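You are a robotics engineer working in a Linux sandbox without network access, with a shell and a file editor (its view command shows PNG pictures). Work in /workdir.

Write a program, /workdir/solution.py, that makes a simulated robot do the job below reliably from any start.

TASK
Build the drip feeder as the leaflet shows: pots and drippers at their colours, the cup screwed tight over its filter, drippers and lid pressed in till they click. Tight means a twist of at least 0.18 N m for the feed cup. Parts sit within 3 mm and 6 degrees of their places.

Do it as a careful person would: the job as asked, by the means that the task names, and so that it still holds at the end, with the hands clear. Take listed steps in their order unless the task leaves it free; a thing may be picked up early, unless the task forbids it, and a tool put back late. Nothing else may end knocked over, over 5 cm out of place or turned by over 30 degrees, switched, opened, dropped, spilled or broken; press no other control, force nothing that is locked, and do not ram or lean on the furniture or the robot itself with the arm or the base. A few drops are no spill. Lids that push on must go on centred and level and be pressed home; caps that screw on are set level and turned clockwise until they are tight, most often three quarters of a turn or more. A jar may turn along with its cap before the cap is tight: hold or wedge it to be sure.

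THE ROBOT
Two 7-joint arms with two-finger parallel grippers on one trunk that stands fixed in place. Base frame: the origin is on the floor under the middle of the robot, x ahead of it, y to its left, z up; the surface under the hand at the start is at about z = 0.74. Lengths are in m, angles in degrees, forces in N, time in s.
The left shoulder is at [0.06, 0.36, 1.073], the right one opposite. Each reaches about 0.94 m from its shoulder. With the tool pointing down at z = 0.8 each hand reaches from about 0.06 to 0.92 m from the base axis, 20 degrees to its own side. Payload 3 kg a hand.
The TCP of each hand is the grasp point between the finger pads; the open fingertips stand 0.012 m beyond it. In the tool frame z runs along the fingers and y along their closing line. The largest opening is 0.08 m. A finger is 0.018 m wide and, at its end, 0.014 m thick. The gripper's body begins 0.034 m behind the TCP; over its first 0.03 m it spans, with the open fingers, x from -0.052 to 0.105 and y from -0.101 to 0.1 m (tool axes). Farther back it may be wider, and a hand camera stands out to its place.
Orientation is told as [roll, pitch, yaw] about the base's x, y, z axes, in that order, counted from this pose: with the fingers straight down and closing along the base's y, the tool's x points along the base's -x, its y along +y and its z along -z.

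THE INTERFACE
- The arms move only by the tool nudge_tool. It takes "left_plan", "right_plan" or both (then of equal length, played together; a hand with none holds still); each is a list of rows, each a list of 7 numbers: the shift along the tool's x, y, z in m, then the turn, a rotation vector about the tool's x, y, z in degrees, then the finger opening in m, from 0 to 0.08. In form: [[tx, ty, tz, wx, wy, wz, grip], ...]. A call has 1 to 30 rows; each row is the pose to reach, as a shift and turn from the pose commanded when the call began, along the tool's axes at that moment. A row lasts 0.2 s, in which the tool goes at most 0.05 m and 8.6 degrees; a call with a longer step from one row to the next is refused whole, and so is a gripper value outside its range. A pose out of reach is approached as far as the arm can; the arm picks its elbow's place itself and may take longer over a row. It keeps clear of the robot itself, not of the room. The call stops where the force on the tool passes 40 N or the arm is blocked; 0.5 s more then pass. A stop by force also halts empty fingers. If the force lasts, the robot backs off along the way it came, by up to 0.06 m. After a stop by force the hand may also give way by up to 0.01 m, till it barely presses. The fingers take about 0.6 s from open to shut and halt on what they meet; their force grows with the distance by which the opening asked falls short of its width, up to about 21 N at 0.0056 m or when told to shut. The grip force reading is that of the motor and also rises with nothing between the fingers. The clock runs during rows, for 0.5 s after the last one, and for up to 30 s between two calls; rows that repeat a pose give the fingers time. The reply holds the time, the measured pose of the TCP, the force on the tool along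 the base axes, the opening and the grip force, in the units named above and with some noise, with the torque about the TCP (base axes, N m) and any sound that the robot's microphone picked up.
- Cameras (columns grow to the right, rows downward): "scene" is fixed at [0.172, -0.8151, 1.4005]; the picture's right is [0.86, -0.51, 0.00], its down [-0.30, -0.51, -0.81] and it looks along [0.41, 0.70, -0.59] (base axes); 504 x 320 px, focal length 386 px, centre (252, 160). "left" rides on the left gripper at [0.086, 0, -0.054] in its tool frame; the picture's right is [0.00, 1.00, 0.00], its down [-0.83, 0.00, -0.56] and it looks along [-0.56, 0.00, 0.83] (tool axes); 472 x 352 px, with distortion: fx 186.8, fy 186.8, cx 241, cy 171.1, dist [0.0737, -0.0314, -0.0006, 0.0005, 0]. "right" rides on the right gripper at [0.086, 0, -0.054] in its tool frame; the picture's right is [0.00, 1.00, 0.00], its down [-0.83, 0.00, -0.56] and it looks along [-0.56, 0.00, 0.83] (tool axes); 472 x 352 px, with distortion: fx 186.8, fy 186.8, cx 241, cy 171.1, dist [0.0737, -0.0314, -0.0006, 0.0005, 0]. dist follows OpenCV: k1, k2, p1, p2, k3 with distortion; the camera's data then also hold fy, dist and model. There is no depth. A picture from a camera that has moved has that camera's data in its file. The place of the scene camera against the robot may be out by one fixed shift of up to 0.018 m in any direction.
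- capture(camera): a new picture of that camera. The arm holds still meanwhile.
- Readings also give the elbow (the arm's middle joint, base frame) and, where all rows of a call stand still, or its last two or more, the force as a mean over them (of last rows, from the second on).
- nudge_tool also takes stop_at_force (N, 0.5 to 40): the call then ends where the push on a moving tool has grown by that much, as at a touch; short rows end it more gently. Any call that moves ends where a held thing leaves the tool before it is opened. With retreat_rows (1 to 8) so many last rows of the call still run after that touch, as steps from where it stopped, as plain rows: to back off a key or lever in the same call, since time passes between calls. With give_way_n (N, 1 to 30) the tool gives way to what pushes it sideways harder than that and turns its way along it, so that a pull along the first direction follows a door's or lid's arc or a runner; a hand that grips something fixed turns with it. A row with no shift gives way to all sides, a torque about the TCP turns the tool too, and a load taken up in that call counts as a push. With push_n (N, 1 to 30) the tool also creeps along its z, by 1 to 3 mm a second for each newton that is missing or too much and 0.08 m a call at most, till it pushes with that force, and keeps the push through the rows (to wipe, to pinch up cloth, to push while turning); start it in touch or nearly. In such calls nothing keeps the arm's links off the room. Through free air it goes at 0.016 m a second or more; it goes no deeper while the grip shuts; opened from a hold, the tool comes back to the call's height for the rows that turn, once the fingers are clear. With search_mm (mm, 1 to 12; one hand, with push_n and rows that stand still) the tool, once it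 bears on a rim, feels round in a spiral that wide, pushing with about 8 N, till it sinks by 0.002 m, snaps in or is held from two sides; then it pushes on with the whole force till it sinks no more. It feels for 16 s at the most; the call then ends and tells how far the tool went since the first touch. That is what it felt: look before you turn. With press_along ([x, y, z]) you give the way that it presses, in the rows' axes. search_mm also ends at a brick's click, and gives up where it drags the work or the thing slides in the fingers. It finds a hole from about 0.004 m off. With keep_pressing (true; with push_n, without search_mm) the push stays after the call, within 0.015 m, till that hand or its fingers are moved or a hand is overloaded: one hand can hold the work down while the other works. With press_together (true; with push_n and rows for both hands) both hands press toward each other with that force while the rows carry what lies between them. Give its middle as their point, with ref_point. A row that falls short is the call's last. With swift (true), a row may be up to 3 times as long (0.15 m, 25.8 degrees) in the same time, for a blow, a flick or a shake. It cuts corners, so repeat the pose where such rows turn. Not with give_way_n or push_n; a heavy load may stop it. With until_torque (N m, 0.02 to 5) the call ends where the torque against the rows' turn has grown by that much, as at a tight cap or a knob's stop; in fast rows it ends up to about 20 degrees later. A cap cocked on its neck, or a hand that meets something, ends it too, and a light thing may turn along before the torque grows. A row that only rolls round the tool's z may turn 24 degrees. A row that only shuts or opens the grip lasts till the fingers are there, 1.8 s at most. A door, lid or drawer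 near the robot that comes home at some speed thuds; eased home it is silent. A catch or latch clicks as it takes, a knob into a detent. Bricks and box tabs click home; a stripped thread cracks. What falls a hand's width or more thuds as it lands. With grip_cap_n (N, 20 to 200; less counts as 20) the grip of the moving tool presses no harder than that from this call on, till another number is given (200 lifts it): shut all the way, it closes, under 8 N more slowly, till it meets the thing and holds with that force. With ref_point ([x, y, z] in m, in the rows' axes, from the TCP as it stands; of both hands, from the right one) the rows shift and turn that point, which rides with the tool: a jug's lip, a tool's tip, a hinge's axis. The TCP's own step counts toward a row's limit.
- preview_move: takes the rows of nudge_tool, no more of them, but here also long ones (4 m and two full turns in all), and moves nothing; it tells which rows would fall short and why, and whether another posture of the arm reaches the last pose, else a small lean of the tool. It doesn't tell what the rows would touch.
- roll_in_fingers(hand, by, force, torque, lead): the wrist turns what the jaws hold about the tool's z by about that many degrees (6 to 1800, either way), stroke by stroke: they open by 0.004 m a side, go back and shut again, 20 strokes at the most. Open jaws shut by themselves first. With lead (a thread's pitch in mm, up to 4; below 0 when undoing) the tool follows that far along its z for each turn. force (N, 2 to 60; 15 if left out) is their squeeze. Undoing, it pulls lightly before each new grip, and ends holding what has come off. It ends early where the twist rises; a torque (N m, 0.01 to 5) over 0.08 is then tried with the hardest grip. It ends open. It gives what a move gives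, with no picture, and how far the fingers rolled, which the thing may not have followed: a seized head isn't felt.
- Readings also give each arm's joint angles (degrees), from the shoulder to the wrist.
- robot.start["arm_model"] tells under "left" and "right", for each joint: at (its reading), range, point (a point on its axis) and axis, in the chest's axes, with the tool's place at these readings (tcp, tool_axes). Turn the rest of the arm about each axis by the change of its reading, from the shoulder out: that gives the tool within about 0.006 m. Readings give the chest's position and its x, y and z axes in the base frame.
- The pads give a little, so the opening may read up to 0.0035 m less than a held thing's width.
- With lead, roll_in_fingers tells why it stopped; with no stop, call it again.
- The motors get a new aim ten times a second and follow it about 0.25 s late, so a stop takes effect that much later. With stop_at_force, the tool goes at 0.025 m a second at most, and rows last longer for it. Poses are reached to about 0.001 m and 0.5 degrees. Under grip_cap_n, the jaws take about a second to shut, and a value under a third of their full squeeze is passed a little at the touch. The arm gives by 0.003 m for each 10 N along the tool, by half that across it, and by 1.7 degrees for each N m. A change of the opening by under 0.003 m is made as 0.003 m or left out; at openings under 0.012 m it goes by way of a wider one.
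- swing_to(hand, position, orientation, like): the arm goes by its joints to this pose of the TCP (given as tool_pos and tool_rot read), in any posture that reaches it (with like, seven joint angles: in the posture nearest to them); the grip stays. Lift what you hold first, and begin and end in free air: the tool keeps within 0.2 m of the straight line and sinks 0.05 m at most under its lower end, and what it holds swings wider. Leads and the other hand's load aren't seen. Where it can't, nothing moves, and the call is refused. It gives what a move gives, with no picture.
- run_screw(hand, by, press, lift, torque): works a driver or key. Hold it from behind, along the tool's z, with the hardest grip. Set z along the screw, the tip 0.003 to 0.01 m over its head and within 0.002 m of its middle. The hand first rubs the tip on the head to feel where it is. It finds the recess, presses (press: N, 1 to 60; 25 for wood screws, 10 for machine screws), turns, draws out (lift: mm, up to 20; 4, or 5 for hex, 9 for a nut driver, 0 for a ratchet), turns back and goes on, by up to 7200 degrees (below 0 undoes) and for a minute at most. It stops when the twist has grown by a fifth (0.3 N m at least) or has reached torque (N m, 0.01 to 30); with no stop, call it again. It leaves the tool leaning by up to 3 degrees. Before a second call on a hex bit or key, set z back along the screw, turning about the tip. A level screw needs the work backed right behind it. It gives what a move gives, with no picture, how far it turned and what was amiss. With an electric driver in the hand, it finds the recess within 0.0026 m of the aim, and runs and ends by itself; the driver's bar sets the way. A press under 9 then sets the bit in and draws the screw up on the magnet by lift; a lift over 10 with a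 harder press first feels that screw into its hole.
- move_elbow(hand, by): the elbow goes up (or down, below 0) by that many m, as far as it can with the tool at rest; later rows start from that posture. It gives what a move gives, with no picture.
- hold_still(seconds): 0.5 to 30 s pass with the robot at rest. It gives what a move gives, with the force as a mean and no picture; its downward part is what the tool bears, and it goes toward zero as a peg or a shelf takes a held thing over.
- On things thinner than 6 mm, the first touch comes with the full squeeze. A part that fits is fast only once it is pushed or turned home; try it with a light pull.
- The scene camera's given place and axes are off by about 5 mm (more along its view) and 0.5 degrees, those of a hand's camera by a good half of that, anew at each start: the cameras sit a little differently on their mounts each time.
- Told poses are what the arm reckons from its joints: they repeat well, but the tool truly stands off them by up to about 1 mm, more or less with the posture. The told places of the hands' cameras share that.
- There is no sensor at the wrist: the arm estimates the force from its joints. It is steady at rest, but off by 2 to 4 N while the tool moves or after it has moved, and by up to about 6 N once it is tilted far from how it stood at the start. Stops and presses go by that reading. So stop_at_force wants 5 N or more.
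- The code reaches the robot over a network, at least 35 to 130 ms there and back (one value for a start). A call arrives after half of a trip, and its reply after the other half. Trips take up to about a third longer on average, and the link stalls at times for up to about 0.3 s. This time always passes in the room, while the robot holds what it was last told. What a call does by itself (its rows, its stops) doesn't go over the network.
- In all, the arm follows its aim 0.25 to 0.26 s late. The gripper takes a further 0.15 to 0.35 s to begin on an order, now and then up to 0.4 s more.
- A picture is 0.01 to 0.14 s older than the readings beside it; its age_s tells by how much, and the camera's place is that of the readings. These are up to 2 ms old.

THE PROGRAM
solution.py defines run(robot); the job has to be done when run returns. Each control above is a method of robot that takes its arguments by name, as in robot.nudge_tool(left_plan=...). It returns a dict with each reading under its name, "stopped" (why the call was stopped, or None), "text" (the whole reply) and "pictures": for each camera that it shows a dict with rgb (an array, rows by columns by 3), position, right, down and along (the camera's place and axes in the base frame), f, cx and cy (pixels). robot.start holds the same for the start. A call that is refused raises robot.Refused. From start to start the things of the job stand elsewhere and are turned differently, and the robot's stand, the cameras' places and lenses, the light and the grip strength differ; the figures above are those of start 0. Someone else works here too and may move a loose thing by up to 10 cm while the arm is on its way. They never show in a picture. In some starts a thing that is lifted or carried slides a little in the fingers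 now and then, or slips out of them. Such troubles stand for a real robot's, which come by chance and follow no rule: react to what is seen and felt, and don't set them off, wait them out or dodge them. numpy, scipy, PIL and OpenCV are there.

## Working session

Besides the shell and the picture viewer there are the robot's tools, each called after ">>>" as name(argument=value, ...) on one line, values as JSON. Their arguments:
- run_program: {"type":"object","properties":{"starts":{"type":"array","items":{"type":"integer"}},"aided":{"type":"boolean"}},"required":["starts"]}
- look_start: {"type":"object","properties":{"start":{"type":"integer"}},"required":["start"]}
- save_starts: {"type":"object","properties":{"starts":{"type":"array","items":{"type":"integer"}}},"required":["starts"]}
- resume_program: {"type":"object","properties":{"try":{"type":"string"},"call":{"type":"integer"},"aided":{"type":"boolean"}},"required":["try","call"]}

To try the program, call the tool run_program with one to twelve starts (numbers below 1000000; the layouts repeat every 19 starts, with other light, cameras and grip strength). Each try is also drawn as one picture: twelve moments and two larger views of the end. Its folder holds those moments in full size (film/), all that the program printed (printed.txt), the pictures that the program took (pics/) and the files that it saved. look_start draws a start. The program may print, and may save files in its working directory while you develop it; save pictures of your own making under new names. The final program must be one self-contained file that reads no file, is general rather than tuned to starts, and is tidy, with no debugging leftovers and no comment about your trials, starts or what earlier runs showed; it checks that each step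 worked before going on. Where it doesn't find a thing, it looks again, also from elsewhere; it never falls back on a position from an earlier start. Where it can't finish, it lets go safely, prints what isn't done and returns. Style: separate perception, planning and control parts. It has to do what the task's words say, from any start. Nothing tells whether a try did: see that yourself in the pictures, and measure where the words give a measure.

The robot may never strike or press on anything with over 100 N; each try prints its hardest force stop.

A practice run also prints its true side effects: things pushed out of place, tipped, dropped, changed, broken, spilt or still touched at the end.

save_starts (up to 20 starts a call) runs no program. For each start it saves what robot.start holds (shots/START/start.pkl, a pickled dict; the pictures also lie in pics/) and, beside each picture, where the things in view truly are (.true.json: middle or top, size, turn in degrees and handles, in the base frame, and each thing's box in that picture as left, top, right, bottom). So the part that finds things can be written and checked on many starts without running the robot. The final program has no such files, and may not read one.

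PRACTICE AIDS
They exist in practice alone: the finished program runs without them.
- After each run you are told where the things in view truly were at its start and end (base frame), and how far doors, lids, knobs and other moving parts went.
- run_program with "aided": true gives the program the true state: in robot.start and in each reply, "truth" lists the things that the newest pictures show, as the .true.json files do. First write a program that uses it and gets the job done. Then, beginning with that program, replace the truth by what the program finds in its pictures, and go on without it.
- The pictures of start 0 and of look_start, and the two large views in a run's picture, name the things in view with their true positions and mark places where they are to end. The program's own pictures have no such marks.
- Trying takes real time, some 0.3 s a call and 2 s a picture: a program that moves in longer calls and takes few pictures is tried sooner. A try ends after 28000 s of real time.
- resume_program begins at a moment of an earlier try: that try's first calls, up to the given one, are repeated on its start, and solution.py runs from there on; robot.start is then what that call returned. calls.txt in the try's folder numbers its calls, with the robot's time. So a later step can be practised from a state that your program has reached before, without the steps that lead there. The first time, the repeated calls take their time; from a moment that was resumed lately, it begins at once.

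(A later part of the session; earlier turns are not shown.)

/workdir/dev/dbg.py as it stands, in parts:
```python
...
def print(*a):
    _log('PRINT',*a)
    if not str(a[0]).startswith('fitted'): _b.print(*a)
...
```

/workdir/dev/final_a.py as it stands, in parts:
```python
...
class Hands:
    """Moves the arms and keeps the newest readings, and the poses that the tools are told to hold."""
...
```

>>> run_program(starts=[110,111,112,113,114,115,116,117,118,119])

```text
start 110: the program ran to its end; ended at 927 s after 459 calls; force stops 0; side effects: none; picture: runs/031_start110/film.png
truly, at the start (base frame, m): red seedling pot middle [0.638, -0.303, 0.778], turned -46.0 degrees; green seedling pot middle [0.638, 0.074, 0.778], turned -137.0 degrees; yellow seedling pot middle [0.593, 0.159, 0.765], turned 91.0 degrees; blue feed rail middle [0.903, -0.15, 0.766], turned -90.0 degrees; feed filter middle [0.816, 0.171, 0.764], turned -50.0 degrees; red dripper middle [0.815, 0.111, 0.757], turned -93.0 degrees; green dripper middle [0.608, -0.447, 0.748], turned 76.0 degrees; yellow dripper middle [0.824, -0.358, 0.757], turned -155.0 degrees; feed cup middle [0.81, -0.431, 0.794], turned -37.0 degrees; orange cup lid middle [0.912, 0.114, 0.763], turned 85.0 degrees; feeder stand middle [0.757, -0.15, 0.807], turned -90.0 degrees
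truly, at the end (base frame, m): red seedling pot middle [0.733, -0.064, 0.795], turned -107.0 degrees; green seedling pot middle [0.732, -0.149, 0.795], turned 162.0 degrees; yellow seedling pot middle [0.734, -0.234, 0.795], turned -124.0 degrees; blue feed rail middle [0.781, -0.149, 0.87], turned -90.0 degrees; red dripper middle [0.748, -0.064, 0.87], turned -14.0 degrees; green dripper middle [0.748, -0.149, 0.87], turned -140.0 degrees; yellow dripper middle [0.748, -0.234, 0.87], turned -142.0 degrees; feed cup middle [0.807, -0.149, 0.92], turned 82.0 degrees; orange cup lid middle [0.806, -0.149, 0.972], turned 65.0 degrees
fitted the red pot
fitted the green pot
fitted the yellow pot
fitted the rail
red dripper: the grasp failed, 3 mm short and 0 mm wide
fitted the red dripper
fitted the green dripper
fitted the yellow dripper
fitted the filter
fitted the cup
fitted the lid

start 111: the program ran to its end; ended at 824 s after 440 calls; force stops 0; side effects: none; picture: runs/031_start111/film.png
truly, at the start (base frame, m): red seedling pot middle [0.561, -0.336, 0.778], turned -35.0 degrees; green seedling pot middle [0.543, 0.112, 0.765], turned 129.0 degrees; yellow seedling pot middle [0.56, 0.262, 0.778], turned 109.0 degrees; blue feed rail middle [0.853, -0.1, 0.766], turned -90.0 degrees; feed filter middle [0.763, 0.314, 0.755], turned 141.0 degrees; red dripper middle [0.74, 0.12, 0.773], turned -90.0 degrees; green dripper middle [0.7, -0.386, 0.757], turned -93.0 degrees; yellow dripper middle [0.76, -0.346, 0.757], turned 165.0 degrees; feed cup middle [0.774, -0.442, 0.794], turned 72.0 degrees; orange cup lid middle [0.824, 0.175, 0.763], turned 167.0 degrees; feeder stand middle [0.707, -0.1, 0.807], turned -90.0 degrees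; feeder board middle [0.76, -0.1, 0.756], turned -90.0 degrees
truly, at the end (base frame, m): red seedling pot middle [0.682, -0.016, 0.795], turned -102.0 degrees; green seedling pot middle [0.68, -0.099, 0.795], turned -25.0 degrees; yellow seedling pot middle [0.68, -0.184, 0.795], turned -53.0 degrees; blue feed rail middle [0.73, -0.1, 0.87], turned -90.0 degrees; red dripper middle [0.697, -0.015, 0.87], turned 168.0 degrees; green dripper middle [0.697, -0.1, 0.87], turned -124.0 degrees; yellow dripper middle [0.696, -0.185, 0.87], turned -116.0 degrees; feed cup middle [0.756, -0.1, 0.92], turned -14.0 degrees; orange cup lid middle [0.755, -0.1, 0.972], turned 129.0 degrees
fitted the red pot
green pot: it slipped out of the fingers
fitted the green pot
fitted the yellow pot
rail: there is no room for the hand
rail: it is no longer where it was
fitted the rail
fitted the red dripper
fitted the green dripper
fitted the yellow dripper
fitted the filter
fitted the cup
fitted the lid

start 112: the program ran to its end; ended at 787 s after 390 calls; force stops 0; side effects: none; picture: runs/031_start112/film.png
truly, at the start (base frame, m): red seedling pot middle [0.56, -0.37, 0.787], turned -90.0 degrees; green seedling pot middle [0.514, 0.101, 0.787], turned 43.0 degrees; yellow seedling pot middle [0.373, 0.107, 0.778], turned -2.0 degrees; blue feed rail middle [0.753, -0.15, 0.766], turned -90.0 degrees; feed filter middle [0.644, 0.172, 0.764], turned 77.0 degrees; red dripper middle [0.649, 0.095, 0.757], turned -143.0 degrees; green dripper middle [0.468, -0.407, 0.748], turned 69.0 degrees; yellow dripper middle [0.666, -0.394, 0.757], turned 104.0 degrees; feed cup middle [0.667, -0.474, 0.794], turned -118.0 degrees; orange cup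 lid middle [0.767, 0.155, 0.763], turned 1.0 degrees; feeder stand middle [0.606, -0.15, 0.807], turned -90.0 degrees; feeder board middle [0.66, -0.15, 0.756], turned -90.0 degrees
truly, at the end (base frame, m): red seedling pot middle [0.583, -0.065, 0.795], turned -91.0 degrees; green seedling pot middle [0.582, -0.151, 0.795], turned 146.0 degrees; yellow seedling pot middle [0.583, -0.234, 0.795], turned -151.0 degrees; blue feed rail middle [0.631, -0.15, 0.87], turned -90.0 degrees; red dripper middle [0.598, -0.065, 0.87], turned -55.0 degrees; green dripper middle [0.598, -0.15, 0.87], turned -42.0 degrees; yellow dripper middle [0.598, -0.235, 0.87], turned -95.0 degrees; feed cup middle [0.657, -0.15, 0.92], turned -56.0 degrees; orange cup lid middle [0.656, -0.15, 0.972], turned -72.0 degrees
fitted the red pot
fitted the green pot
fitted the yellow pot
fitted the rail
fitted the red dripper
fitted the green dripper
fitted the yellow dripper
filter: it stuck 11 mm over its seat
fitted the filter
fitted the cup
fitted the lid

start 113: the program ran to its end; ended at 788 s after 422 calls; force stops 0; side effects: none; picture: runs/031_start113/film.png
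truly, at the start (base frame, m): red seedling pot middle [0.372, -0.046, 0.778], turned -6.0 degrees; green seedling pot middle [0.58, 0.267, 0.787], turned -36.0 degrees; yellow seedling pot middle [0.517, 0.37, 0.787], turned 35.0 degrees; blue feed rail middle [0.753, 0.05, 0.766], turned -90.0 degrees; feed filter middle [0.699, 0.395, 0.764], turned -150.0 degrees; red dripper middle [0.636, 0.358, 0.757], turned -12.0 degrees; green dripper middle [0.577, -0.232, 0.757], turned 53.0 degrees; yellow dripper middle [0.675, -0.195, 0.757], turned -177.0 degrees; feed cup middle [0.645, -0.25, 0.794], turned -90.0 degrees; orange cup lid middle [0.72, 0.28, 0.763], turned -90.0 degrees; feeder stand middle [0.606, 0.05, 0.807], turned -90.0 degrees; feeder board middle [0.66, 0.05, 0.756], turned -90.0 degrees; feeder leaflet middle [0.929, 0.318, 0.873], turned -91.0 degrees
truly, at the end (base frame, m): red seedling pot middle [0.583, 0.135, 0.795], turned 139.0 degrees; green seedling pot middle [0.583, 0.05, 0.795], turned -49.0 degrees; yellow seedling pot middle [0.582, -0.035, 0.795], turned 96.0 degrees; blue feed rail middle [0.631, 0.05, 0.87], turned -90.0 degrees; red dripper middle [0.598, 0.135, 0.87], turned -34.0 degrees; green dripper middle [0.598, 0.05, 0.87], turned -109.0 degrees; yellow dripper middle [0.598, -0.035, 0.87], turned -101.0 degrees; feed cup middle [0.657, 0.05, 0.92], turned 140.0 degrees; orange cup lid middle [0.656, 0.05, 0.972], turned -30.0 degrees; muslin middle [0.597, -0.543, 0.757], its own corners [[0.703, -0.479, 0.741], [0.662, -0.585, 0.741], [0.624, -0.685, 0.761], [0.45, -0.472, 0.741]], 38% lying open
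fitted the red pot
green pot: it is no longer where it was
fitted the green pot
fitted the yellow pot
fitted the rail
fitted the red dripper
fitted the green dripper
yellow dripper: it slipped out of the fingers
fitted the yellow dripper
fitted the filter
fitted the cup
fitted the lid

start 114: the program ran to its end; ended at 807 s after 406 calls; force stops 0; side effects: none; picture: runs/031_start114/film.png
truly, at the start (base frame, m): red seedling pot middle [0.517, -0.384, 0.787], turned 25.0 degrees; green seedling pot middle [0.58, 0.111, 0.787], turned -153.0 degrees; yellow seedling pot middle [0.562, 0.278, 0.765], turned -143.0 degrees; blue feed rail middle [0.753, -0.15, 0.766], turned -90.0 degrees; feed filter middle [0.632, 0.204, 0.764], turned -119.0 degrees; red dripper middle [0.657, 0.118, 0.757], turned -177.0 degrees; green dripper middle [0.494, -0.455, 0.748], turned -144.0 degrees; yellow dripper middle [0.614, -0.343, 0.757], turned 127.0 degrees; feed cup middle [0.675, -0.473, 0.794], turned 149.0 degrees; orange cup lid middle [0.764, 0.103, 0.763], turned 28.0 degrees; feeder stand middle [0.606, -0.15, 0.807], turned -90.0 degrees; feeder board middle [0.66, -0.15, 0.756], turned -90.0 degrees; muslin middle [0.596, -0.744, 0.757], its own corners [[0.703, -0.68, 0.741], [0.662, -0.785, 0.741], [0.623, -0.885, 0.761], [0.449, -0.672, 0.741]], 38% lying open
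truly, at the end (base frame, m): red seedling pot middle [0.583, -0.064, 0.795], turned -34.0 degrees; green seedling pot middle [0.583, -0.15, 0.795], turned -45.0 degrees; yellow seedling pot middle [0.583, -0.235, 0.795], turned -177.0 degrees; blue feed rail middle [0.631, -0.15, 0.87], turned -90.0 degrees; red dripper middle [0.598, -0.065, 0.87], turned -71.0 degrees; green dripper middle [0.598, -0.15, 0.87], turned -101.0 degrees; yellow dripper middle [0.598, -0.235, 0.87], turned -105.0 degrees; feed cup middle [0.657, -0.15, 0.92], turned 124.0 degrees; orange cup lid middle [0.656, -0.15, 0.972], turned -44.0 degrees
fitted the red pot
fitted the green pot
fitted the yellow pot
fitted the rail
fitted the red dripper
fitted the green dripper
fitted the yellow dripper
fitted the filter
fitted the cup
fitted the lid

start 115: the program ran to its end; ended at 782 s after 408 calls; force stops 0; side effects: none; picture: runs/031_start115/film.png
truly, at the start (base frame, m): red seedling pot middle [0.531, -0.328, 0.787], turned -34.0 degrees; green seedling pot middle [0.56, 0.12, 0.787], turned -90.0 degrees; yellow seedling pot middle [0.528, 0.244, 0.787], turned 144.0 degrees; blue feed rail middle [0.753, -0.1, 0.766], turned -90.0 degrees; feed filter middle [0.624, 0.242, 0.764], turned -36.0 degrees; red dripper middle [0.686, 0.181, 0.757], turned 3.0 degrees; green dripper middle [0.471, -0.414, 0.748], turned 176.0 degrees; yellow dripper middle [0.677, -0.339, 0.757], turned 80.0 degrees; feed cup middle [0.617, -0.451, 0.794], turned -61.0 degrees; orange cup lid middle [0.741, 0.149, 0.763], turned -91.0 degrees; feeder stand middle [0.607, -0.1, 0.807], turned -90.0 degrees; feeder board middle [0.66, -0.1, 0.756], turned -90.0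 degrees; feeder leaflet middle [0.922, 0.16, 0.873], turned -90.0 degrees
truly, at the end (base frame, m): red seedling pot middle [0.583, -0.014, 0.795], turned -94.0 degrees; green seedling pot middle [0.582, -0.101, 0.795], turned -122.0 degrees; yellow seedling pot middle [0.582, -0.185, 0.795], turned 1.0 degrees; blue feed rail middle [0.631, -0.1, 0.87], turned -90.0 degrees; red dripper middle [0.598, -0.015, 0.87], turned -17.0 degrees; green dripper middle [0.598, -0.1, 0.87], turned -124.0 degrees; yellow dripper middle [0.598, -0.185, 0.87], turned -148.0 degrees; feed cup middle [0.657, -0.1, 0.92], turned 152.0 degrees; orange cup lid middle [0.656, -0.1, 0.972], turned 87.0 degrees; muslin middle [0.597, -0.693, 0.757], its own corners [[0.703, -0.629, 0.741], [0.662, -0.735, 0.741], [0.624, -0.835, 0.761], [0.45, -0.622, 0.741]], 38% lying open
fitted the red pot
fitted the green pot
fitted the yellow pot
fitted the rail
fitted the red dripper
fitted the green dripper
fitted the yellow dripper
fitted the filter
fitted the cup
fitted the lid

start 116: the program ran to its end; ended at 1187 s after 622 calls; force stops 1, the hardest at 40 N; side effects: none; picture: runs/031_start116/film.png
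truly, at the start (base frame, m): red seedling pot middle [0.543, -0.245, 0.766], turned -116.0 degrees; green seedling pot middle [0.66, 0.22, 0.787], turned -90.0 degrees; yellow seedling pot middle [0.549, 0.327, 0.765], turned 88.0 degrees; blue feed rail middle [0.853, 0.0, 0.766], turned -90.0 degrees; feed filter middle [0.776, 0.306, 0.764], turned 38.0 degrees; red dripper middle [0.762, 0.237, 0.757], turned 13.0 degrees; green dripper middle [0.592, -0.317, 0.748], turned -141.0 degrees; yellow dripper middle [0.706, -0.206, 0.757], turned 115.0 degrees; feed cup middle [0.768, -0.307, 0.794], turned 59.0 degrees; orange cup lid middle [0.863, 0.215, 0.763], turned 150.0 degrees; feeder stand middle [0.706, 0.0, 0.807], turned -90.0 degrees; feeder board middle [0.76, 0.0, 0.756], turned -90.0 degrees
truly, at the end (base frame, m): red seedling pot middle [0.683, 0.085, 0.795], turned 28.0 degrees; green seedling pot middle [0.683, 0.0, 0.795], turned 18.0 degrees; yellow seedling pot middle [0.683, -0.084, 0.795], turned -133.0 degrees; blue feed rail middle [0.731, 0.0, 0.87], turned -90.0 degrees; red dripper middle [0.698, 0.085, 0.87], turned 30.0 degrees; green dripper middle [0.698, 0.0, 0.87], turned -146.0 degrees; yellow dripper middle [0.698, -0.085, 0.87], turned 173.0 degrees; feed cup middle [0.757, 0.0, 0.92], turned 60.0 degrees; orange cup lid middle [0.757, 0.0, 0.972], turned 58.0 degrees
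fitted the red pot
green pot: it slipped out of the fingers
fitted the green pot
yellow pot: it slipped out of the fingers
fitted the yellow pot
fitted the rail
red dripper: it slipped out of the fingers
red dripper: it stuck 20 mm over its seat
red dripper: it stuck 20 mm over its seat
fitted the red dripper
fitted the green dripper
fitted the yellow dripper
fitted the filter
fitted the cup
fitted the lid

start 117: the program ran to its end; ended at 812 s after 408 calls; force stops 0; side effects: none; picture: runs/031_start117/film.png
truly, at the start (base frame, m): red seedling pot middle [0.71, -0.32, 0.787], turned -90.0 degrees; green seedling pot middle [0.638, 0.097, 0.778], turned 16.0 degrees; yellow seedling pot middle [0.671, 0.201, 0.787], turned -69.0 degrees; blue feed rail middle [0.913, -0.302, 0.766], turned -94.0 degrees; feed filter middle [0.784, 0.248, 0.764], turned -111.0 degrees; red dripper middle [0.792, 0.181, 0.757], turned 170.0 degrees; green dripper middle [0.599, -0.351, 0.748], turned -173.0 degrees; yellow dripper middle [0.814, -0.303, 0.757], turned 38.0 degrees; feed cup middle [0.806, -0.442, 0.794], turned 81.0 degrees; orange cup lid middle [0.864, 0.157, 0.763], turned -54.0 degrees
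truly, at the end (base frame, m): red seedling pot middle [0.732, -0.015, 0.795], turned -89.0 degrees; green seedling pot middle [0.733, -0.099, 0.795], turned -48.0 degrees; yellow seedling pot middle [0.733, -0.184, 0.795], turned 141.0 degrees; blue feed rail middle [0.781, -0.1, 0.87], turned -90.0 degrees; red dripper middle [0.748, -0.015, 0.87], turned -10.0 degrees; green dripper middle [0.748, -0.1, 0.87], turned -176.0 degrees; yellow dripper middle [0.748, -0.185, 0.87], turned -140.0 degrees; feed cup middle [0.807, -0.1, 0.92], turned -38.0 degrees; orange cup lid middle [0.806, -0.1, 0.972], turned -81.0 degrees
fitted the red pot
green pot: it is no longer where it was
fitted the green pot
fitted the yellow pot
fitted the rail
fitted the red dripper
fitted the green dripper
fitted the yellow dripper
fitted the filter
fitted the cup
fitted the lid

start 118: the program ran to its end; ended at 958 s after 497 calls; force stops 0; side effects: none; picture: runs/031_start118/film.png
truly, at the start (base frame, m): red seedling pot middle [0.527, -0.23, 0.778], turned -111.0 degrees; green seedling pot middle [0.593, 0.186, 0.778], turned 86.0 degrees; yellow seedling pot middle [0.721, 0.327, 0.778], turned -89.0 degrees; blue feed rail middle [0.903, -0.1, 0.766], turned -90.0 degrees; feed filter middle [0.822, 0.286, 0.755], turned 17.0 degrees; red dripper middle [0.814, 0.12, 0.757], turned 12.0 degrees; green dripper middle [0.71, -0.429, 0.757], turned 88.0 degrees; yellow dripper middle [0.808, -0.336, 0.757], turned 135.0 degrees; feed cup middle [0.791, -0.411, 0.794], turned -105.0 degrees; orange cup lid middle [0.872, 0.178, 0.763], turned -96.0 degrees; feeder stand middle [0.757, -0.1, 0.807], turned -90.0 degrees
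truly, at the end (base frame, m): red seedling pot middle [0.732, -0.016, 0.795], turned 38.0 degrees; green seedling pot middle [0.733, -0.099, 0.795], turned -169.0 degrees; yellow seedling pot middle [0.732, -0.184, 0.795], turned 65.0 degrees; blue feed rail middle [0.781, -0.1, 0.87], turned -90.0 degrees; red dripper middle [0.748, -0.015, 0.87], turned -5.0 degrees; green dripper middle [0.748, -0.1, 0.87], turned -162.0 degrees; yellow dripper middle [0.748, -0.185, 0.87], turned 124.0 degrees; feed cup middle [0.807, -0.1, 0.92], turned 103.0 degrees; orange cup lid middle [0.806, -0.1, 0.972], turned -124.0 degrees
fitted the red pot
fitted the green pot
fitted the yellow pot
fitted the rail
red dripper: there is no room for the hand
fitted the red dripper
green dripper: there is no room for the hand
fitted the green dripper
fitted the yellow dripper
filter: there is no room for the hand
fitted the filter
fitted the cup
fitted the lid

start 119: the program ran to its end; ended at 898 s after 467 calls; force stops 0; side effects: none; picture: runs/031_start119/film.png
truly, at the start (base frame, m): red seedling pot middle [0.664, -0.295, 0.787], turned 171.0 degrees; green seedling pot middle [0.66, 0.17, 0.787], turned -90.0 degrees; yellow seedling pot middle [0.681, 0.266, 0.787], turned 174.0 degrees; blue feed rail middle [0.853, -0.212, 0.766], turned -91.0 degrees; feed filter middle [0.809, 0.231, 0.764], turned 12.0 degrees; red dripper middle [0.807, 0.169, 0.757], turned 116.0 degrees; green dripper middle [0.654, -0.434, 0.748], turned 114.0 degrees; yellow dripper middle [0.74, -0.27, 0.773], turned -90.0 degrees; feed cup middle [0.783, -0.451, 0.785], turned -29.0 degrees; orange cup lid middle [0.848, 0.07, 0.763], turned -161.0 degrees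; feeder stand middle [0.707, -0.05, 0.807], turned -90.0 degrees; feeder board middle [0.76, -0.05, 0.756], turned -90.0 degrees; feeder leaflet middle [1.032, 0.175, 0.873], turned -90.0 degrees
truly, at the end (base frame, m): red seedling pot middle [0.683, 0.035, 0.795], turned 86.0 degrees; green seedling pot middle [0.681, -0.05, 0.795], turned -57.0 degrees; yellow seedling pot middle [0.683, -0.134, 0.795], turned -22.0 degrees; blue feed rail middle [0.731, -0.05, 0.87], turned -90.0 degrees; red dripper middle [0.698, 0.035, 0.87], turned -33.0 degrees; green dripper middle [0.698, -0.05, 0.87], turned -169.0 degrees; yellow dripper middle [0.698, -0.135, 0.87], turned -145.0 degrees; feed cup middle [0.757, -0.05, 0.92], turned -147.0 degrees; orange cup lid middle [0.756, -0.05, 0.972], turned -176.0 degrees
red pot: it slipped out of the fingers
fitted the red pot
fitted the green pot
fitted the yellow pot
fitted the rail
fitted the red dripper
fitted the green dripper
fitted the yellow dripper
filter: it slipped out of the fingers
fitted the filter
fitted the cup
fitted the lid
```

```bash
cd /workdir; ls runs/031_start116; head -3 runs/031_start116/calls.txt | cut -c1-250; grep -n -i "stop" runs/031_start116/calls.txt | grep -v "stop_at_force" | head -20 | cut -c1-250; cat runs/031_start116/printed.txt; cat runs/031_start116/*.json 2>/dev/null | head -c 600
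```

```text
calls.txt
film
film.png
pics
printed.txt
solution.py
1 2.3 s swing_to
2 3.1 s nudge_tool
3 4.9 s swing_to
fitted the red pot
green pot: it slipped out of the fingers
fitted the green pot
yellow pot: it slipped out of the fingers
fitted the yellow pot
fitted the rail
red dripper: it slipped out of the fingers
red dripper: it stuck 20 mm over its seat
red dripper: it stuck 20 mm over its seat
fitted the red dripper
fitted the green dripper
fitted the yellow dripper
fitted the filter
fitted the cup
fitted the lid
```

View /workdir/runs/031_start116/film.png

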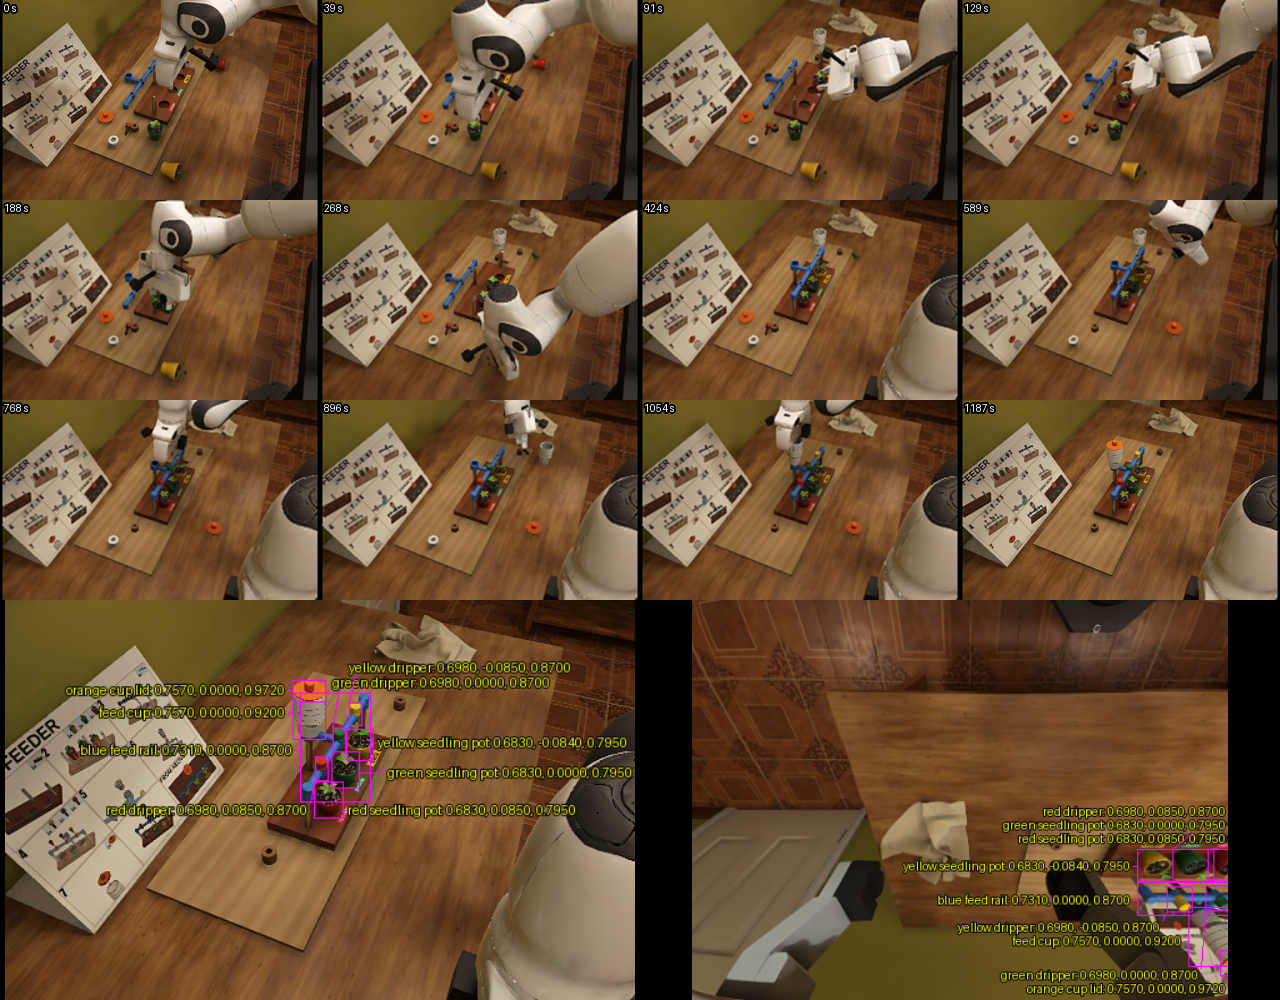

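```bash
cd /workdir; cat > dev/light.py <<'EOF'


import traceback as _tb
_call=Hands.call; _N=[0]
def _c(self,name,mover,aim,**a):
    _N[0]+=1
    try: return _call(self,name,mover,aim,**a)
    finally:
        r=self.readings
        ex=[l[:260] for l in r.get('text','').split('\n') if not l.startswith(('left','right','chest','clock'))]
        if ex: open('log.txt','a').write(f"{_N[0]} {r['clock']} {name} {a.get('stop_at_force')} {r[mover+'_tool_pos']} {r[mover+'_force']} {[f.name for f in _tb.extract_stack()[-6:-1]]} {ex}\n")
Hands.call=_c
_pic=Hands.picture
def _p(self,hand):
    _N[0]+=1; return _pic(self,hand)
Hands.picture=_p
EOF
cat dev/final_a.py dev/light.py > solution.py
```

```text
(no output)
```

>>> run_program(starts=[116], aided=true)

```text
start 116: the program ran to its end; ended at 1154 s after 606 calls; force stops 0; side effects: none; picture: runs/032_start116/film.png
truly, at the start (base frame, m): red seedling pot middle [0.543, -0.245, 0.766], turned -116.0 degrees; green seedling pot middle [0.66, 0.22, 0.787], turned -90.0 degrees; yellow seedling pot middle [0.549, 0.327, 0.765], turned 88.0 degrees; blue feed rail middle [0.853, 0.0, 0.766], turned -90.0 degrees; feed filter middle [0.776, 0.306, 0.764], turned 38.0 degrees; red dripper middle [0.762, 0.237, 0.757], turned 13.0 degrees; green dripper middle [0.592, -0.317, 0.748], turned -141.0 degrees; yellow dripper middle [0.706, -0.206, 0.757], turned 115.0 degrees; feed cup middle [0.768, -0.307, 0.794], turned 59.0 degrees; orange cup lid middle [0.863, 0.215, 0.763], turned 150.0 degrees; feeder stand middle [0.706, 0.0, 0.807], turned -90.0 degrees; feeder board middle [0.76, 0.0, 0.756], turned -90.0 degrees
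truly, at the end (base frame, m): red seedling pot middle [0.684, 0.085, 0.795], turned -73.0 degrees; green seedling pot middle [0.684, 0.0, 0.795], turned -130.0 degrees; yellow seedling pot middle [0.683, -0.085, 0.795], turned -86.0 degrees; blue feed rail middle [0.731, 0.0, 0.87], turned -90.0 degrees; red dripper middle [0.698, 0.085, 0.87], turned -146.0 degrees; green dripper middle [0.698, 0.0, 0.87], turned -147.0 degrees; yellow dripper middle [0.698, -0.085, 0.87], turned -141.0 degrees; feed cup middle [0.757, 0.0, 0.92], turned 149.0 degrees; orange cup lid middle [0.757, 0.0, 0.972], turned 77.0 degrees
red pot: it slipped out of the fingers
red pot: it slipped out of the fingers
fitted the red pot
fitted the green pot
fitted the yellow pot
rail: there is no room for the hand
fitted the rail
red dripper: it slipped out of the fingers
red dripper: it slipped out of the fingers
red dripper: it stuck 20 mm over its seat
fitted the red dripper
fitted the green dripper
fitted the yellow dripper
filter: it stuck 11 mm over its seat
fitted the filter
fitted the cup
fitted the lid
```

```bash
cd /workdir; cp dev/final_a.py solution.py; python3 - <<'EOF'
L=[l.split() for l in open('runs/031_start116/calls.txt')]
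t=0; s=''
for l in L:
    d=float(l[1])-t; t=float(l[1]); k={'nudge_tool':'n','swing_to':'S','capture':'C','roll_in_fingers':'R'}[l[3]]
    if k=='C': s+=f'\n{l[0]}@{t:.0f} C '
    else: s+=f'{k}{d:.1f} '
print('\n'.join(x for x in s.split('\n') if x.count('n')>5))
EOF
grep -n "26.0\|30.0\|33.0" runs/032_start116/log.txt | cut -c1-200; grep -h " 3[03].0 " runs/02[6-9]_*/log.txt | grep nudge | head -20 | cut -c1-160
```

```text
46@70 C n1.4 n3.3 n1.9 n2.0 n1.6 n1.6 n4.8 n4.6 n1.4 n0.8 
59@97 C n1.4 n2.4 n1.6 n2.0 n1.6 n2.0 n1.6 n2.0 n1.6 n2.0 n1.6 n2.0 n1.8 n1.2 n2.0 n1.6 
85@139 C n1.4 n3.2 n1.9 n2.0 n1.6 n2.0 S2.9 n0.8 n1.4 
104@173 C n1.4 n3.3 n1.7 n2.0 n1.6 n2.0 n3.0 n3.8 n1.8 n0.8 
117@198 C n1.3 n2.4 n1.6 n2.0 n1.6 n2.0 n1.7 n2.0 n1.6 n2.0 n1.6 n2.0 n2.0 n1.2 n2.0 n1.6 
143@248 C n1.4 n3.2 n1.8 n2.0 n1.6 n6.4 n0.9 
151@265 C n2.9 n2.1 n2.0 n1.2 n2.0 n1.6 
164@286 C n1.4 n3.2 n1.7 n2.0 n1.2 n1.2 S4.4 n0.8 n1.4 
183@320 C n1.4 n3.2 n1.8 n2.0 n1.6 n2.1 n3.2 n4.8 n1.9 n0.8 
196@346 C n1.4 n2.5 n1.7 n1.2 n1.8 n1.7 
213@377 C n1.5 n3.1 n1.2 n2.0 n1.6 n1.7 n2.4 n0.8 
224@395 C n1.4 n2.4 n1.6 n2.0 n1.2 n3.2 n1.7 n2.0 n1.6 
244@436 C n1.4 n3.3 n1.2 n2.0 n1.4 n1.2 S4.9 n0.8 n1.8 
263@471 C n1.4 n3.1 n1.2 n2.0 n1.7 n2.3 n2.7 n5.0 n5.0 n2.0 n0.8 
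275@499 C n3.0 n2.1 n1.8 n1.2 n1.8 n2.4 
292@528 C n1.3 n3.2 n1.2 n2.0 n1.6 n2.2 n3.4 n3.2 S1.6 n0.8 
305@552 C n1.3 n2.5 n1.4 n2.3 n1.7 n1.6 n2.0 n0.8 
316@569 C n1.3 n2.4 n1.4 n2.4 n1.6 n1.2 n1.6 n4.5 n3.9 n1.8 n0.8 
328@592 C n2.8 n2.1 n1.2 n2.0 n1.2 n2.0 n1.6 
354@632 C n1.4 n3.1 n1.2 n2.0 n1.6 n1.8 n2.8 n2.6 n0.8 
366@653 C n1.3 n2.5 n1.4 n5.1 n1.1 n2.0 n1.7 S2.1 S2.1 n0.8 
377@673 C n1.5 n2.8 n1.3 n3.4 n3.5 n1.3 n4.4 n1.7 n2.0 n1.6 
396@712 C n1.4 n3.2 n1.2 n2.0 n1.6 n1.8 n2.4 n3.6 n1.8 n0.8 
409@735 C n1.4 n2.4 n1.4 n3.7 n1.1 n1.9 n1.2 n1.6 S1.6 n0.8 
420@752 C n1.3 n2.8 n1.4 n3.4 n3.4 n1.4 n2.0 n1.6 
435@789 C n1.4 n3.2 n1.7 n2.0 n1.6 n4.3 n4.2 n0.8 
444@808 C n2.9 n2.1 n2.0 n1.9 n2.0 n1.6 
457@836 C n1.4 n3.3 n1.2 n2.0 n1.6 n2.2 n4.0 n1.6 n0.8 
467@854 C n2.8 n2.2 n1.7 n1.2 n2.0 n1.6 
483@881 C n1.4 n3.3 n1.1 n2.1 n1.6 n1.7 n4.4 n4.4 n0.8 
495@905 C n1.3 n2.4 n1.6 n4.8 n1.2 n2.0 n1.6 n1.2 S4.0 n0.9 
506@926 C n1.4 n2.8 n1.3 n3.5 n3.4 n1.4 n2.0 n1.6 
525@962 C n1.4 n3.3 n1.7 n2.0 n1.6 n4.5 n0.8 
535@982 C n1.3 n2.5 n1.5 n2.0 n1.7 n2.0 n1.3 n3.0 n1.7 n2.0 n1.6 
556@1019 C n1.4 n3.1 n1.8 n2.0 n1.6 n1.5 n4.8 n4.9 n0.8 
568@1045 C n1.3 n2.4 n1.6 n1.8 n1.6 n1.9 n2.2 n1.6 n1.2 R20.4 R36.9 n1.3 n2.0 n1.6 
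593@1139 C n1.3 n3.3 n1.2 n2.0 n1.6 n2.2 n3.0 n3.0 n0.8 
605@1162 C n1.4 n2.4 n1.4 n3.2 n1.4 n1.2 n1.8 n1.6 
12:352 633.8 nudge_tool 26.0 [0.698, 0.0833, 0.906] [-6.6, 2.6, 19.3] ['click', 'press_home', 'press', 'slide', 'nudge'] ['heard: snap']
15:395 713.4 nudge_tool 26.0 [0.6979, 0.003, 0.9065] [-4.6, -2.2, 18.4] ['click', 'press_home', 'press', 'slide', 'nudge'] ['heard: snap']
17:479 877.5 nudge_tool 26.0 [0.6982, -0.0839, 0.9064] [-6.1, -2.2, 18.5] ['click', 'press_home', 'press', 'slide', 'nudge'] ['heard: snap']
22:593 1137.1 nudge_tool 26.0 [0.7589, 0.0006, 0.9855] [-2.3, -0.3, 15.2] ['advance', 'press_home', 'press', 'slide', 'nudge'] ['heard: snap']
[259 426s]     nudge 30.0 [0.7473, -0.0646, 0.9055] [-5.7, -1.8, 20.3] 0.0 heard: snap
[228 346s]     nudge 30.0 [0.6987, -0.0116, 0.9071] [-6.1, 5.9, 21.7] 0.0 heard: snap
```

```bash
cd /workdir; cat > solution.py <<'EOF'
def run(robot):
    print([l[:230] for l in robot.start["text"].splitlines() if not l.startswith(("left","chest","right_joint","right_elbow"))])
EOF
sed -n 377,387p runs/031_start116/calls.txt
```

```text
377 673.4 s capture
378 674.9 s nudge_tool
379 677.7 s nudge_tool
380 679.0 s nudge_tool
381 682.4 s nudge_tool
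382 685.9 s nudge_tool
383 687.2 s nudge_tool
384 691.6 s nudge_tool
385 693.3 s nudge_tool
386 695.3 s nudge_tool
387 696.9 s nudge_tool
```

>>> resume_program(try="031_start116", call=384)

```text
start 116: the program ran to its end; ended at 692 s after 0 calls; force stops 0; side effects: drip dripper red is still touched; picture: runs/033_start116/film.png
truly, at the start (base frame, m): red seedling pot middle [0.543, -0.245, 0.766], turned -116.0 degrees; green seedling pot middle [0.66, 0.22, 0.787], turned -90.0 degrees; yellow seedling pot middle [0.549, 0.327, 0.765], turned 88.0 degrees; blue feed rail middle [0.853, 0.0, 0.766], turned -90.0 degrees; feed filter middle [0.776, 0.306, 0.764], turned 38.0 degrees; red dripper middle [0.762, 0.237, 0.757], turned 13.0 degrees; green dripper middle [0.592, -0.317, 0.748], turned -141.0 degrees; yellow dripper middle [0.706, -0.206, 0.757], turned 115.0 degrees; feed cup middle [0.768, -0.307, 0.794], turned 59.0 degrees; orange cup lid middle [0.863, 0.215, 0.763], turned 150.0 degrees; feeder stand middle [0.706, 0.0, 0.807], turned -90.0 degrees; feeder board middle [0.76, 0.0, 0.756], turned -90.0 degrees
truly, at the end (base frame, m): red seedling pot middle [0.683, 0.084, 0.795], turned 28.0 degrees; green seedling pot middle [0.683, 0.0, 0.795], turned 18.0 degrees; yellow seedling pot middle [0.683, -0.084, 0.795], turned -133.0 degrees; blue feed rail middle [0.731, 0.0, 0.87], turned -90.0 degrees; feed filter middle [0.776, 0.306, 0.764], turned 38.0 degrees; red dripper middle [0.698, 0.085, 0.87], turned 30.0 degrees; green dripper middle [0.592, -0.317, 0.748], turned -141.0 degrees; yellow dripper middle [0.706, -0.206, 0.757], turned 115.0 degrees; feed cup middle [0.768, -0.307, 0.794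], turned 59.0 degrees; orange cup lid middle [0.48, 0.1, 0.754], turned -45.0 degrees; feeder stand middle [0.707, 0.0, 0.807], turned -90.0 degrees; feeder board middle [0.76, 0.0, 0.756], turned -90.0 degrees; feeder leaflet middle [1.033, 0.256, 0.873], turned -90.0 degrees
['clock: 691.6', 'right_tool_pos: [0.6966, 0.0871, 0.9066]', 'right_tool_rot: [0.4, 1.5, -165.0]', 'right_force: [-6.3, -2.9, 18.7]', 'right_mean force: [-6.35, -2.99, 18.74]', 'right_ft_torque: [-0.21, 0.03, 0.16]', 'right_grip_width: 0.0', 'right_finger_force: 28.8', "right joints allow a turn about the tool's z of: [290.0, -60.0]", 'heard: snap']
```

```bash
cd /workdir; cp dev/final_a.py solution.py
```

```text
(no output)
```

```bash
cd /workdir; cat > solution.py <<'EOF'
def run(robot):
    print([l[:230] for l in robot.start["text"].splitlines() if not l.startswith(("chest","left_joint","left_elbow","right_joint","right_elbow"))])
EOF
awk 'NR>=568' runs/031_start116/calls.txt | tr '\n' ';' | sed 's/nudge_tool/n/g'; cat runs/033_start116/calls.txt | head -3; ls runs/031_start116/pics | wc -l;  cat runs/031_start116/pics/$(ls runs/031_start116/pics | grep json | tail -1) | head -c 700
```

```text
568 1045.1 s capture;569 1046.4 s n;570 1048.8 s n;571 1050.4 s n;572 1052.2 s n;573 1053.8 s n;574 1055.7 s n;575 1057.9 s n;576 1059.5 s n;577 1060.7 s n;578 1081.1 s roll_in_fingers;579 1118.0 s roll_in_fingers;580 1119.3 s n;581 1121.3 s n;582 1122.9 s n;583 1123.0 s capture;584 1126.3 s swing_to;585 1128.5 s swing_to;586 1129.3 s n;587 1131.7 s swing_to;588 1134.1 s swing_to;589 1134.9 s n;590 1136.1 s n;591 1136.2 s capture;592 1139.1 s n;593 1139.2 s capture;594 1140.5 s n;595 1143.8 s n;596 1145.0 s n;597 1147.0 s n;598 1148.6 s n;599 1150.8 s n;600 1153.8 s n;601 1156.8 s n;602 1157.6 s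 n;603 1157.7 s capture;604 1161.5 s n;605 1161.6 s capture;606 1163.0 s n;607 1165.4 s n;608 1166.8 s n;609 1170.0 s n;610 1171.4 s n;611 1172.6 s n;612 1174.4 s n;613 1176.0 s n;614 1176.1 s capture;615 1178.3 s swing_to;616 1180.5 s swing_to;617 1181.3 s n;618 1182.5 s n;619 1182.6 s capture;620 1184.7 s swing_to;621 1186.4 s swing_to;622 1187.2 s n;1 2.3 s swing_to
2 3.1 s nudge_tool
3 4.9 s swing_to
214
{"position": [0.528, -0.0012, 1.0725], "right": [-0.0004, 1.0, 0.0018], "down": [0.5399, -0.0012, 0.8418], "along": [0.8418, 0.0013, -0.5399], "f": 186.8, "cx": 241.0, "cy": 171.1, "fy": 186.8, "dist": [0.0737, -0.0314, -0.0006, 0.0005, 0], "model": "radial", "age_s": 0.042}
```

>>> resume_program(try="031_start116", call=609)

```text
start 116: the program ran to its end; ended at 1170 s after 0 calls; force stops 0; side effects: drip cup is still touched; picture: runs/034_start116/film.png
truly, at the start (base frame, m): red seedling pot middle [0.543, -0.245, 0.766], turned -116.0 degrees; green seedling pot middle [0.66, 0.22, 0.787], turned -90.0 degrees; yellow seedling pot middle [0.549, 0.327, 0.765], turned 88.0 degrees; blue feed rail middle [0.853, 0.0, 0.766], turned -90.0 degrees; feed filter middle [0.776, 0.306, 0.764], turned 38.0 degrees; red dripper middle [0.762, 0.237, 0.757], turned 13.0 degrees; green dripper middle [0.592, -0.317, 0.748], turned -141.0 degrees; yellow dripper middle [0.706, -0.206, 0.757], turned 115.0 degrees; feed cup middle [0.768, -0.307, 0.794], turned 59.0 degrees; orange cup lid middle [0.863, 0.215, 0.763], turned 150.0 degrees; feeder stand middle [0.706, 0.0, 0.807], turned -90.0 degrees; feeder board middle [0.76, 0.0, 0.756], turned -90.0 degrees
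truly, at the end (base frame, m): red seedling pot middle [0.683, 0.085, 0.795], turned 28.0 degrees; green seedling pot middle [0.684, 0.0, 0.795], turned 18.0 degrees; yellow seedling pot middle [0.683, -0.084, 0.795], turned -133.0 degrees; blue feed rail middle [0.732, 0.0, 0.87], turned -90.0 degrees; feed filter middle [0.758, 0.0, 0.882], turned -29.0 degrees; red dripper middle [0.699, 0.085, 0.87], turned 30.0 degrees; green dripper middle [0.699, 0.0, 0.87], turned -146.0 degrees; yellow dripper middle [0.699, -0.085, 0.87], turned -142.0 degrees; feed cup middle [0.758, 0.0, 0.92], turned 58.0 degrees; orange cup lid middle [0.515, 0.042, 0.754], turned -10.0 degrees; feeder stand middle [0.707, 0.0, 0.807], turned -90.0 degrees; feeder board middle [0.76, 0.0, 0.756], turned -90.0 degrees; feeder leaflet middle [1.033, 0.256, 0.873], turned -90.0 degrees
['clock: 1170.1', 'left_tool_pos: [0.7375, -0.0045, 0.9769]', 'left_tool_rot: [0.8, -10.7, -96.9]', 'left_force: [-3.1, 0.8, 13.9]', 'left_mean force: [-3.23, 0.93, 13.84]', 'left_ft_torque: [-0.03, -0.07, -0.02]', 'left_grip_width: 0.0', 'left_finger_force: 26.9', 'right_tool_pos: [0.3496, -0.52, 1.0803]', 'right_tool_rot: [-0.1, -0.3, 0.2]', 'right_force: [0.5, 2.2, -0.6]', 'right_mean force: [0.46, 2.16, -0.63]', 'right_ft_torque: [-0.17, 0.01, 0.05]', 'right_grip_width: 0.0747', 'right_finger_force: 0.2', "left joints allow a turn about the tool's z of: [150.0, -210.0]"]
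```

```bash
cd /workdir; cp dev/final_a.py solution.py
```

```text
(no output)
```

```bash
cd /workdir; python3 - <<'EOF'
L=[l.split() for l in open('runs/031_start116/calls.txt')]
t=0; seq=[]
for l in L:
    d=float(l[1])-t; t=float(l[1]); seq.append((int(l[0]),{'nudge_tool':'n','swing_to':'S','capture':'C','roll_in_fingers':'R'}[l[3]],round(d,1)))
for i,(n,k,d) in enumerate(seq[:-1]):
    if k=='S' and seq[i+1][1]=='n' and seq[i+1][2]>1.0: print(n,' '.join(f'{k}{d}' for _,k,d in seq[max(0,i-5):i+6]))
print(' '.join(f'{k}{d}' for _,k,d in seq[:46]))
EOF
```

```text
25 C0.1 S2.3 S2.0 n0.8 S2.2 S2.8 n1.6 C0.1 S2.4 n0.8 C0.1
208 C0.0 S5.2 S2.8 n0.8 S2.2 S3.1 n1.5 n1.4 C0.1 n3.1 C0.1
520 C0.1 S5.4 S2.0 n0.8 S2.7 S2.2 n1.5 n1.2 C0.2 n2.9 C0.1
549 n1.7 n2.0 n1.6 C0.1 S5.6 S2.2 n1.5 S2.1 n0.8 n1.4 C0.1
S2.3 n0.8 S1.8 n0.8 C0.1 S2.2 n0.8 C0.1 S2.5 n0.8 C0.1 S2.3 n0.8 C0.1 S1.6 n0.8 C0.1 S2.4 n0.8 C0.1 S2.3 S2.0 n0.8 S2.2 S2.8 n1.6 C0.1 S2.4 n0.8 C0.1 S2.3 n0.8 C0.1 S1.6 n0.8 C0.1 S2.4 n0.8 C0.1 S18.3 S1.0 n0.8 n1.2 C0.1 n3.0 C0.0
```

```bash
cd /workdir; cat runs/0[012]*/log.txt 2>/dev/null | grep -o "stopped.*" | sed 's/row [0-9]*//; s/[0-9.]\+/N/g; s/left hand\|right hand/H/' | cut -c1-110 | sort | uniq -c | sort -rn | head -14; grep -B3 -A3 -h "passed\|too high\|blocked" runs/02[3-9]_*/log.txt | cut -c1-200 | head -50
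```

```text
    727 stopped in  (H): TOUCH
     79 stopped in  (H): it sank and bears again, or is held from two sides
     68 stopped: the twist at the wrist rose to the torque asked for
     59 stopped in  (H): the held thing left the tool
     29 stopped in  (H): the force on the tool passed its limit at N N (the readings are from after the stop)
     15 stopped in  (H): the force on the tool changed by as much as was asked; the commanded pose now lies on the row
     14 stopped in  (H): the force on the tool passed its limit at N N (the readings are from after the stop); the com
     12 stopped on its way (stopped in  (H): the force on the tool passed its limit at N N (the readings are from afte
      4 stopped in  (H): it sank and bears again, or is held from two sides; the commanded pose is now the measured on
      2 stopped (H): the held thing left the tool
      1 stopped: the twist at the wrist rose to the torque asked for']
[418 798s]       slide miss [0.6,0.2,5.0] [-0.16,-0.28,0.03] 7.0
[421 805s]       slide miss [0.8,-0.0,4.7] [-0.58,-0.61,0.02] 7.0
[424 812s]       slide miss [0.6,0.1,4.4] [-0.57,-0.38,-0.28] 7.0
[425 815s]     nudge 37.0 [0.6579, -0.1528, 1.0024] [1.7, 1.8, 2.9] 0.0 stopped in row 15 (left hand): the force on the tool passed its limit at 41 N (the readings are from after the stop)
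[425 815s] PRINT lid: no click was heard
[426 817s]       slide miss [-1.1,-0.2,-2.3] [0.01,0.22,-0.0]
[427 818s]       slide miss [0.5,-0.5,0.2] [0.01,0.22,-0.0]
--
[467 911s]       slide miss [0.3,0.1,4.4] [-0.08,-0.69,-0.03] 7.0
[470 918s]       slide miss [0.4,-0.1,4.1] [0.05,-0.21,0.07] 7.0
[473 925s]       slide miss [0.6,-0.0,3.6] [-0.19,0.06,0.07] 7.0
[474 929s]     nudge 37.0 [0.6547, -0.1003, 1.0015] [-0.2, -0.4, 6.0] 0.0 stopped in row 16 (left hand): the force on the tool passed its limit at 41 N (the readings are from after the stop)
[474 929s] PRINT lid: no click was heard
[475 930s]       slide miss [-0.4,0.0,-1.7] [0.0,-0.0,0.1]
[476 932s]       slide miss [-0.1,0.1,-0.1] [0.0,-0.0,0.1]
--
[683 1146s]       slide miss [0.2,-0.2,-0.3] [-0.0,-0.0,0.0]
[684 1147s]       slide miss [0.3,-0.5,-0.7] [-0.0,-0.0,0.0]
[685 1153s]       carry True [0.542,0.249,0.97] [-21.0,1.0,21.0,0.0,-3.0,-1.0,3.0]
[686 1155s]     nudge [0.5462, 0.246, 0.8773] [0.3, -1.3, 5.3] 0.0167 stopped in row 7 (left hand): the force on the tool passed its limit at 48 N (the readings are from after the stop)
[686 1155s] PRINT lid: the left arm was stopped on its way (stopped in row 7 (left hand): the force on the tool passed its limit at 48 N (the readings are from after the stop); the commanded pose is n
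[687 1157s]     nudge [0.5472, 0.2461, 0.8767] [0.7, -1.1, 5.0] 0.0167 stopped in row 3 (left hand): the force on the tool passed its limit at 48 N (the readings are from after the stop)
[687 1157s] PRINT lid: the left arm was stopped on its way (stopped in row 3 (left hand): the force on the tool passed its limit at 48 N (the readings are from after the stop); the commanded pose is n
[688 1159s]     nudge [0.5481, 0.2466, 0.8767] [0.7, 0.4, 6.8] 0.0167 stopped in row 3 (left hand): the force on the tool passed its limit at 46 N (the readings are from after the stop)
[688 1159s] PRINT lid: the left arm was stopped on its way (stopped in row 3 (left hand): the force on the tool passed its limit at 46 N (the readings are from after the stop); the commanded pose is n
[689 1160s]     nudge [0.5491, 0.2477, 0.8766] [1.9, -1.2, 5.9] 0.0167 stopped in row 3 (left hand): the force on the tool passed its limit at 49 N (the readings are from after the stop)
[689 1160s] PRINT lid: the left arm was stopped on its way (stopped in row 3 (left hand): the force on the tool passed its limit at 49 N (the readings are from after the stop); the commanded pose is n
[690 1162s]     nudge [0.5497, 0.2486, 0.8766] [1.0, -0.9, 6.8] 0.0167 stopped in row 3 (left hand): the force on the tool passed its limit at 49 N (the readings are from after the stop)
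[690 1162s] PRINT lid: the left arm was stopped on its way (stopped in row 3 (left hand): the force on the tool passed its limit at 49 N (the readings are from after the stop); the commanded pose is n
[691 1164s]     nudge [0.55, 0.2481, 0.8765] [0.5, 0.5, 7.5] 0.0167 stopped in row 3 (left hand): the force on the tool passed its limit at 48 N (the readings are from after the stop)
[691 1164s] PRINT lid: the left arm was stopped on its way (stopped in row 3 (left hand): the force on the tool passed its limit at 48 N (the readings are from after the stop); the commanded pose is n
[692 1165s]     nudge [0.551, 0.2484, 0.8764] [2.2, -0.2, 8.7] 0.0167 stopped in row 3 (left hand): the force on the tool passed its limit at 46 N (the readings are from after the stop)
[692 1165s] PRINT lid: the left arm was stopped on its way (stopped in row 3 (left hand): the force on the tool passed its limit at 46 N (the readings are from after the stop); the commanded pose is n
[693 1167s]     nudge [0.551, 0.2483, 0.8763] [1.6, -0.2, 8.3] 0.0167 stopped in row 3 (left hand): the force on the tool passed its limit at 48 N (the readings are from after the stop)
[693 1167s] PRINT lid: the left arm was stopped on its way (stopped in row 3 (left hand): the force on the tool passed its limit at 48 N (the readings are from after the stop); the commanded pose is n
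[694 1169s]     nudge [0.55, 0.2478, 0.8756] [1.0, -0.4, 5.2] 0.0171 stopped in row 3 (left hand): the force on the tool passed its limit at 44 N (the readings are from after the stop)
[694 1169s] PRINT lid: the left arm was stopped on its way (stopped in row 3 (left hand): the force on the tool passed its limit at 44 N (the readings are from after the stop); the commanded pose is n
[695 1171s]     nudge [0.5497, 0.2478, 0.874] [1.0, -0.4, 9.3] 0.0171 stopped in row 3 (left hand): the force on the tool passed its limit at 42 N (the readings are from after the stop)
[695 1171s] PRINT lid: the left arm was stopped on its way (stopped in row 3 (left hand): the force on the tool passed its limit at 42 N (the readings are from after the stop); the commanded pose is n
[696 1172s]     nudge [0.55, 0.2489, 0.874] [0.6, -0.2, 7.2] 0.0171 stopped in row 3 (left hand): the force on the tool passed its limit at 42 N (the readings are from after the stop)
[696 1172s] PRINT lid: the left arm was stopped on its way (stopped in row 3 (left hand): the force on the tool passed its limit at 42 N (the readings are from after the stop); the commanded pose is n
[697 1174s]     nudge [0.5502, 0.2494, 0.8739] [1.7, -0.9, 8.5] 0.0171 stopped in row 3 (left hand): the force on the tool passed its limit at 43 N (the readings are from after the stop)
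[697 1174s] PRINT lid: the left arm was stopped on its way (stopped in row 3 (left hand): the force on the tool passed its limit at 43 N (the readings are from after the stop); the commanded pose is n
[697 1174s] PRINT the lid could not be fitted; not done: lid
[698 1176s]     nudge [0.5499, 0.2489, 0.8736] [0.2, 0.8, 8.4] 0.0171 stopped in row 3 (left hand): the force on the tool passed its limit at 43 N (the readings are from after the stop)
[701 1181s] END real 1231 cpu 126 MB 201
```

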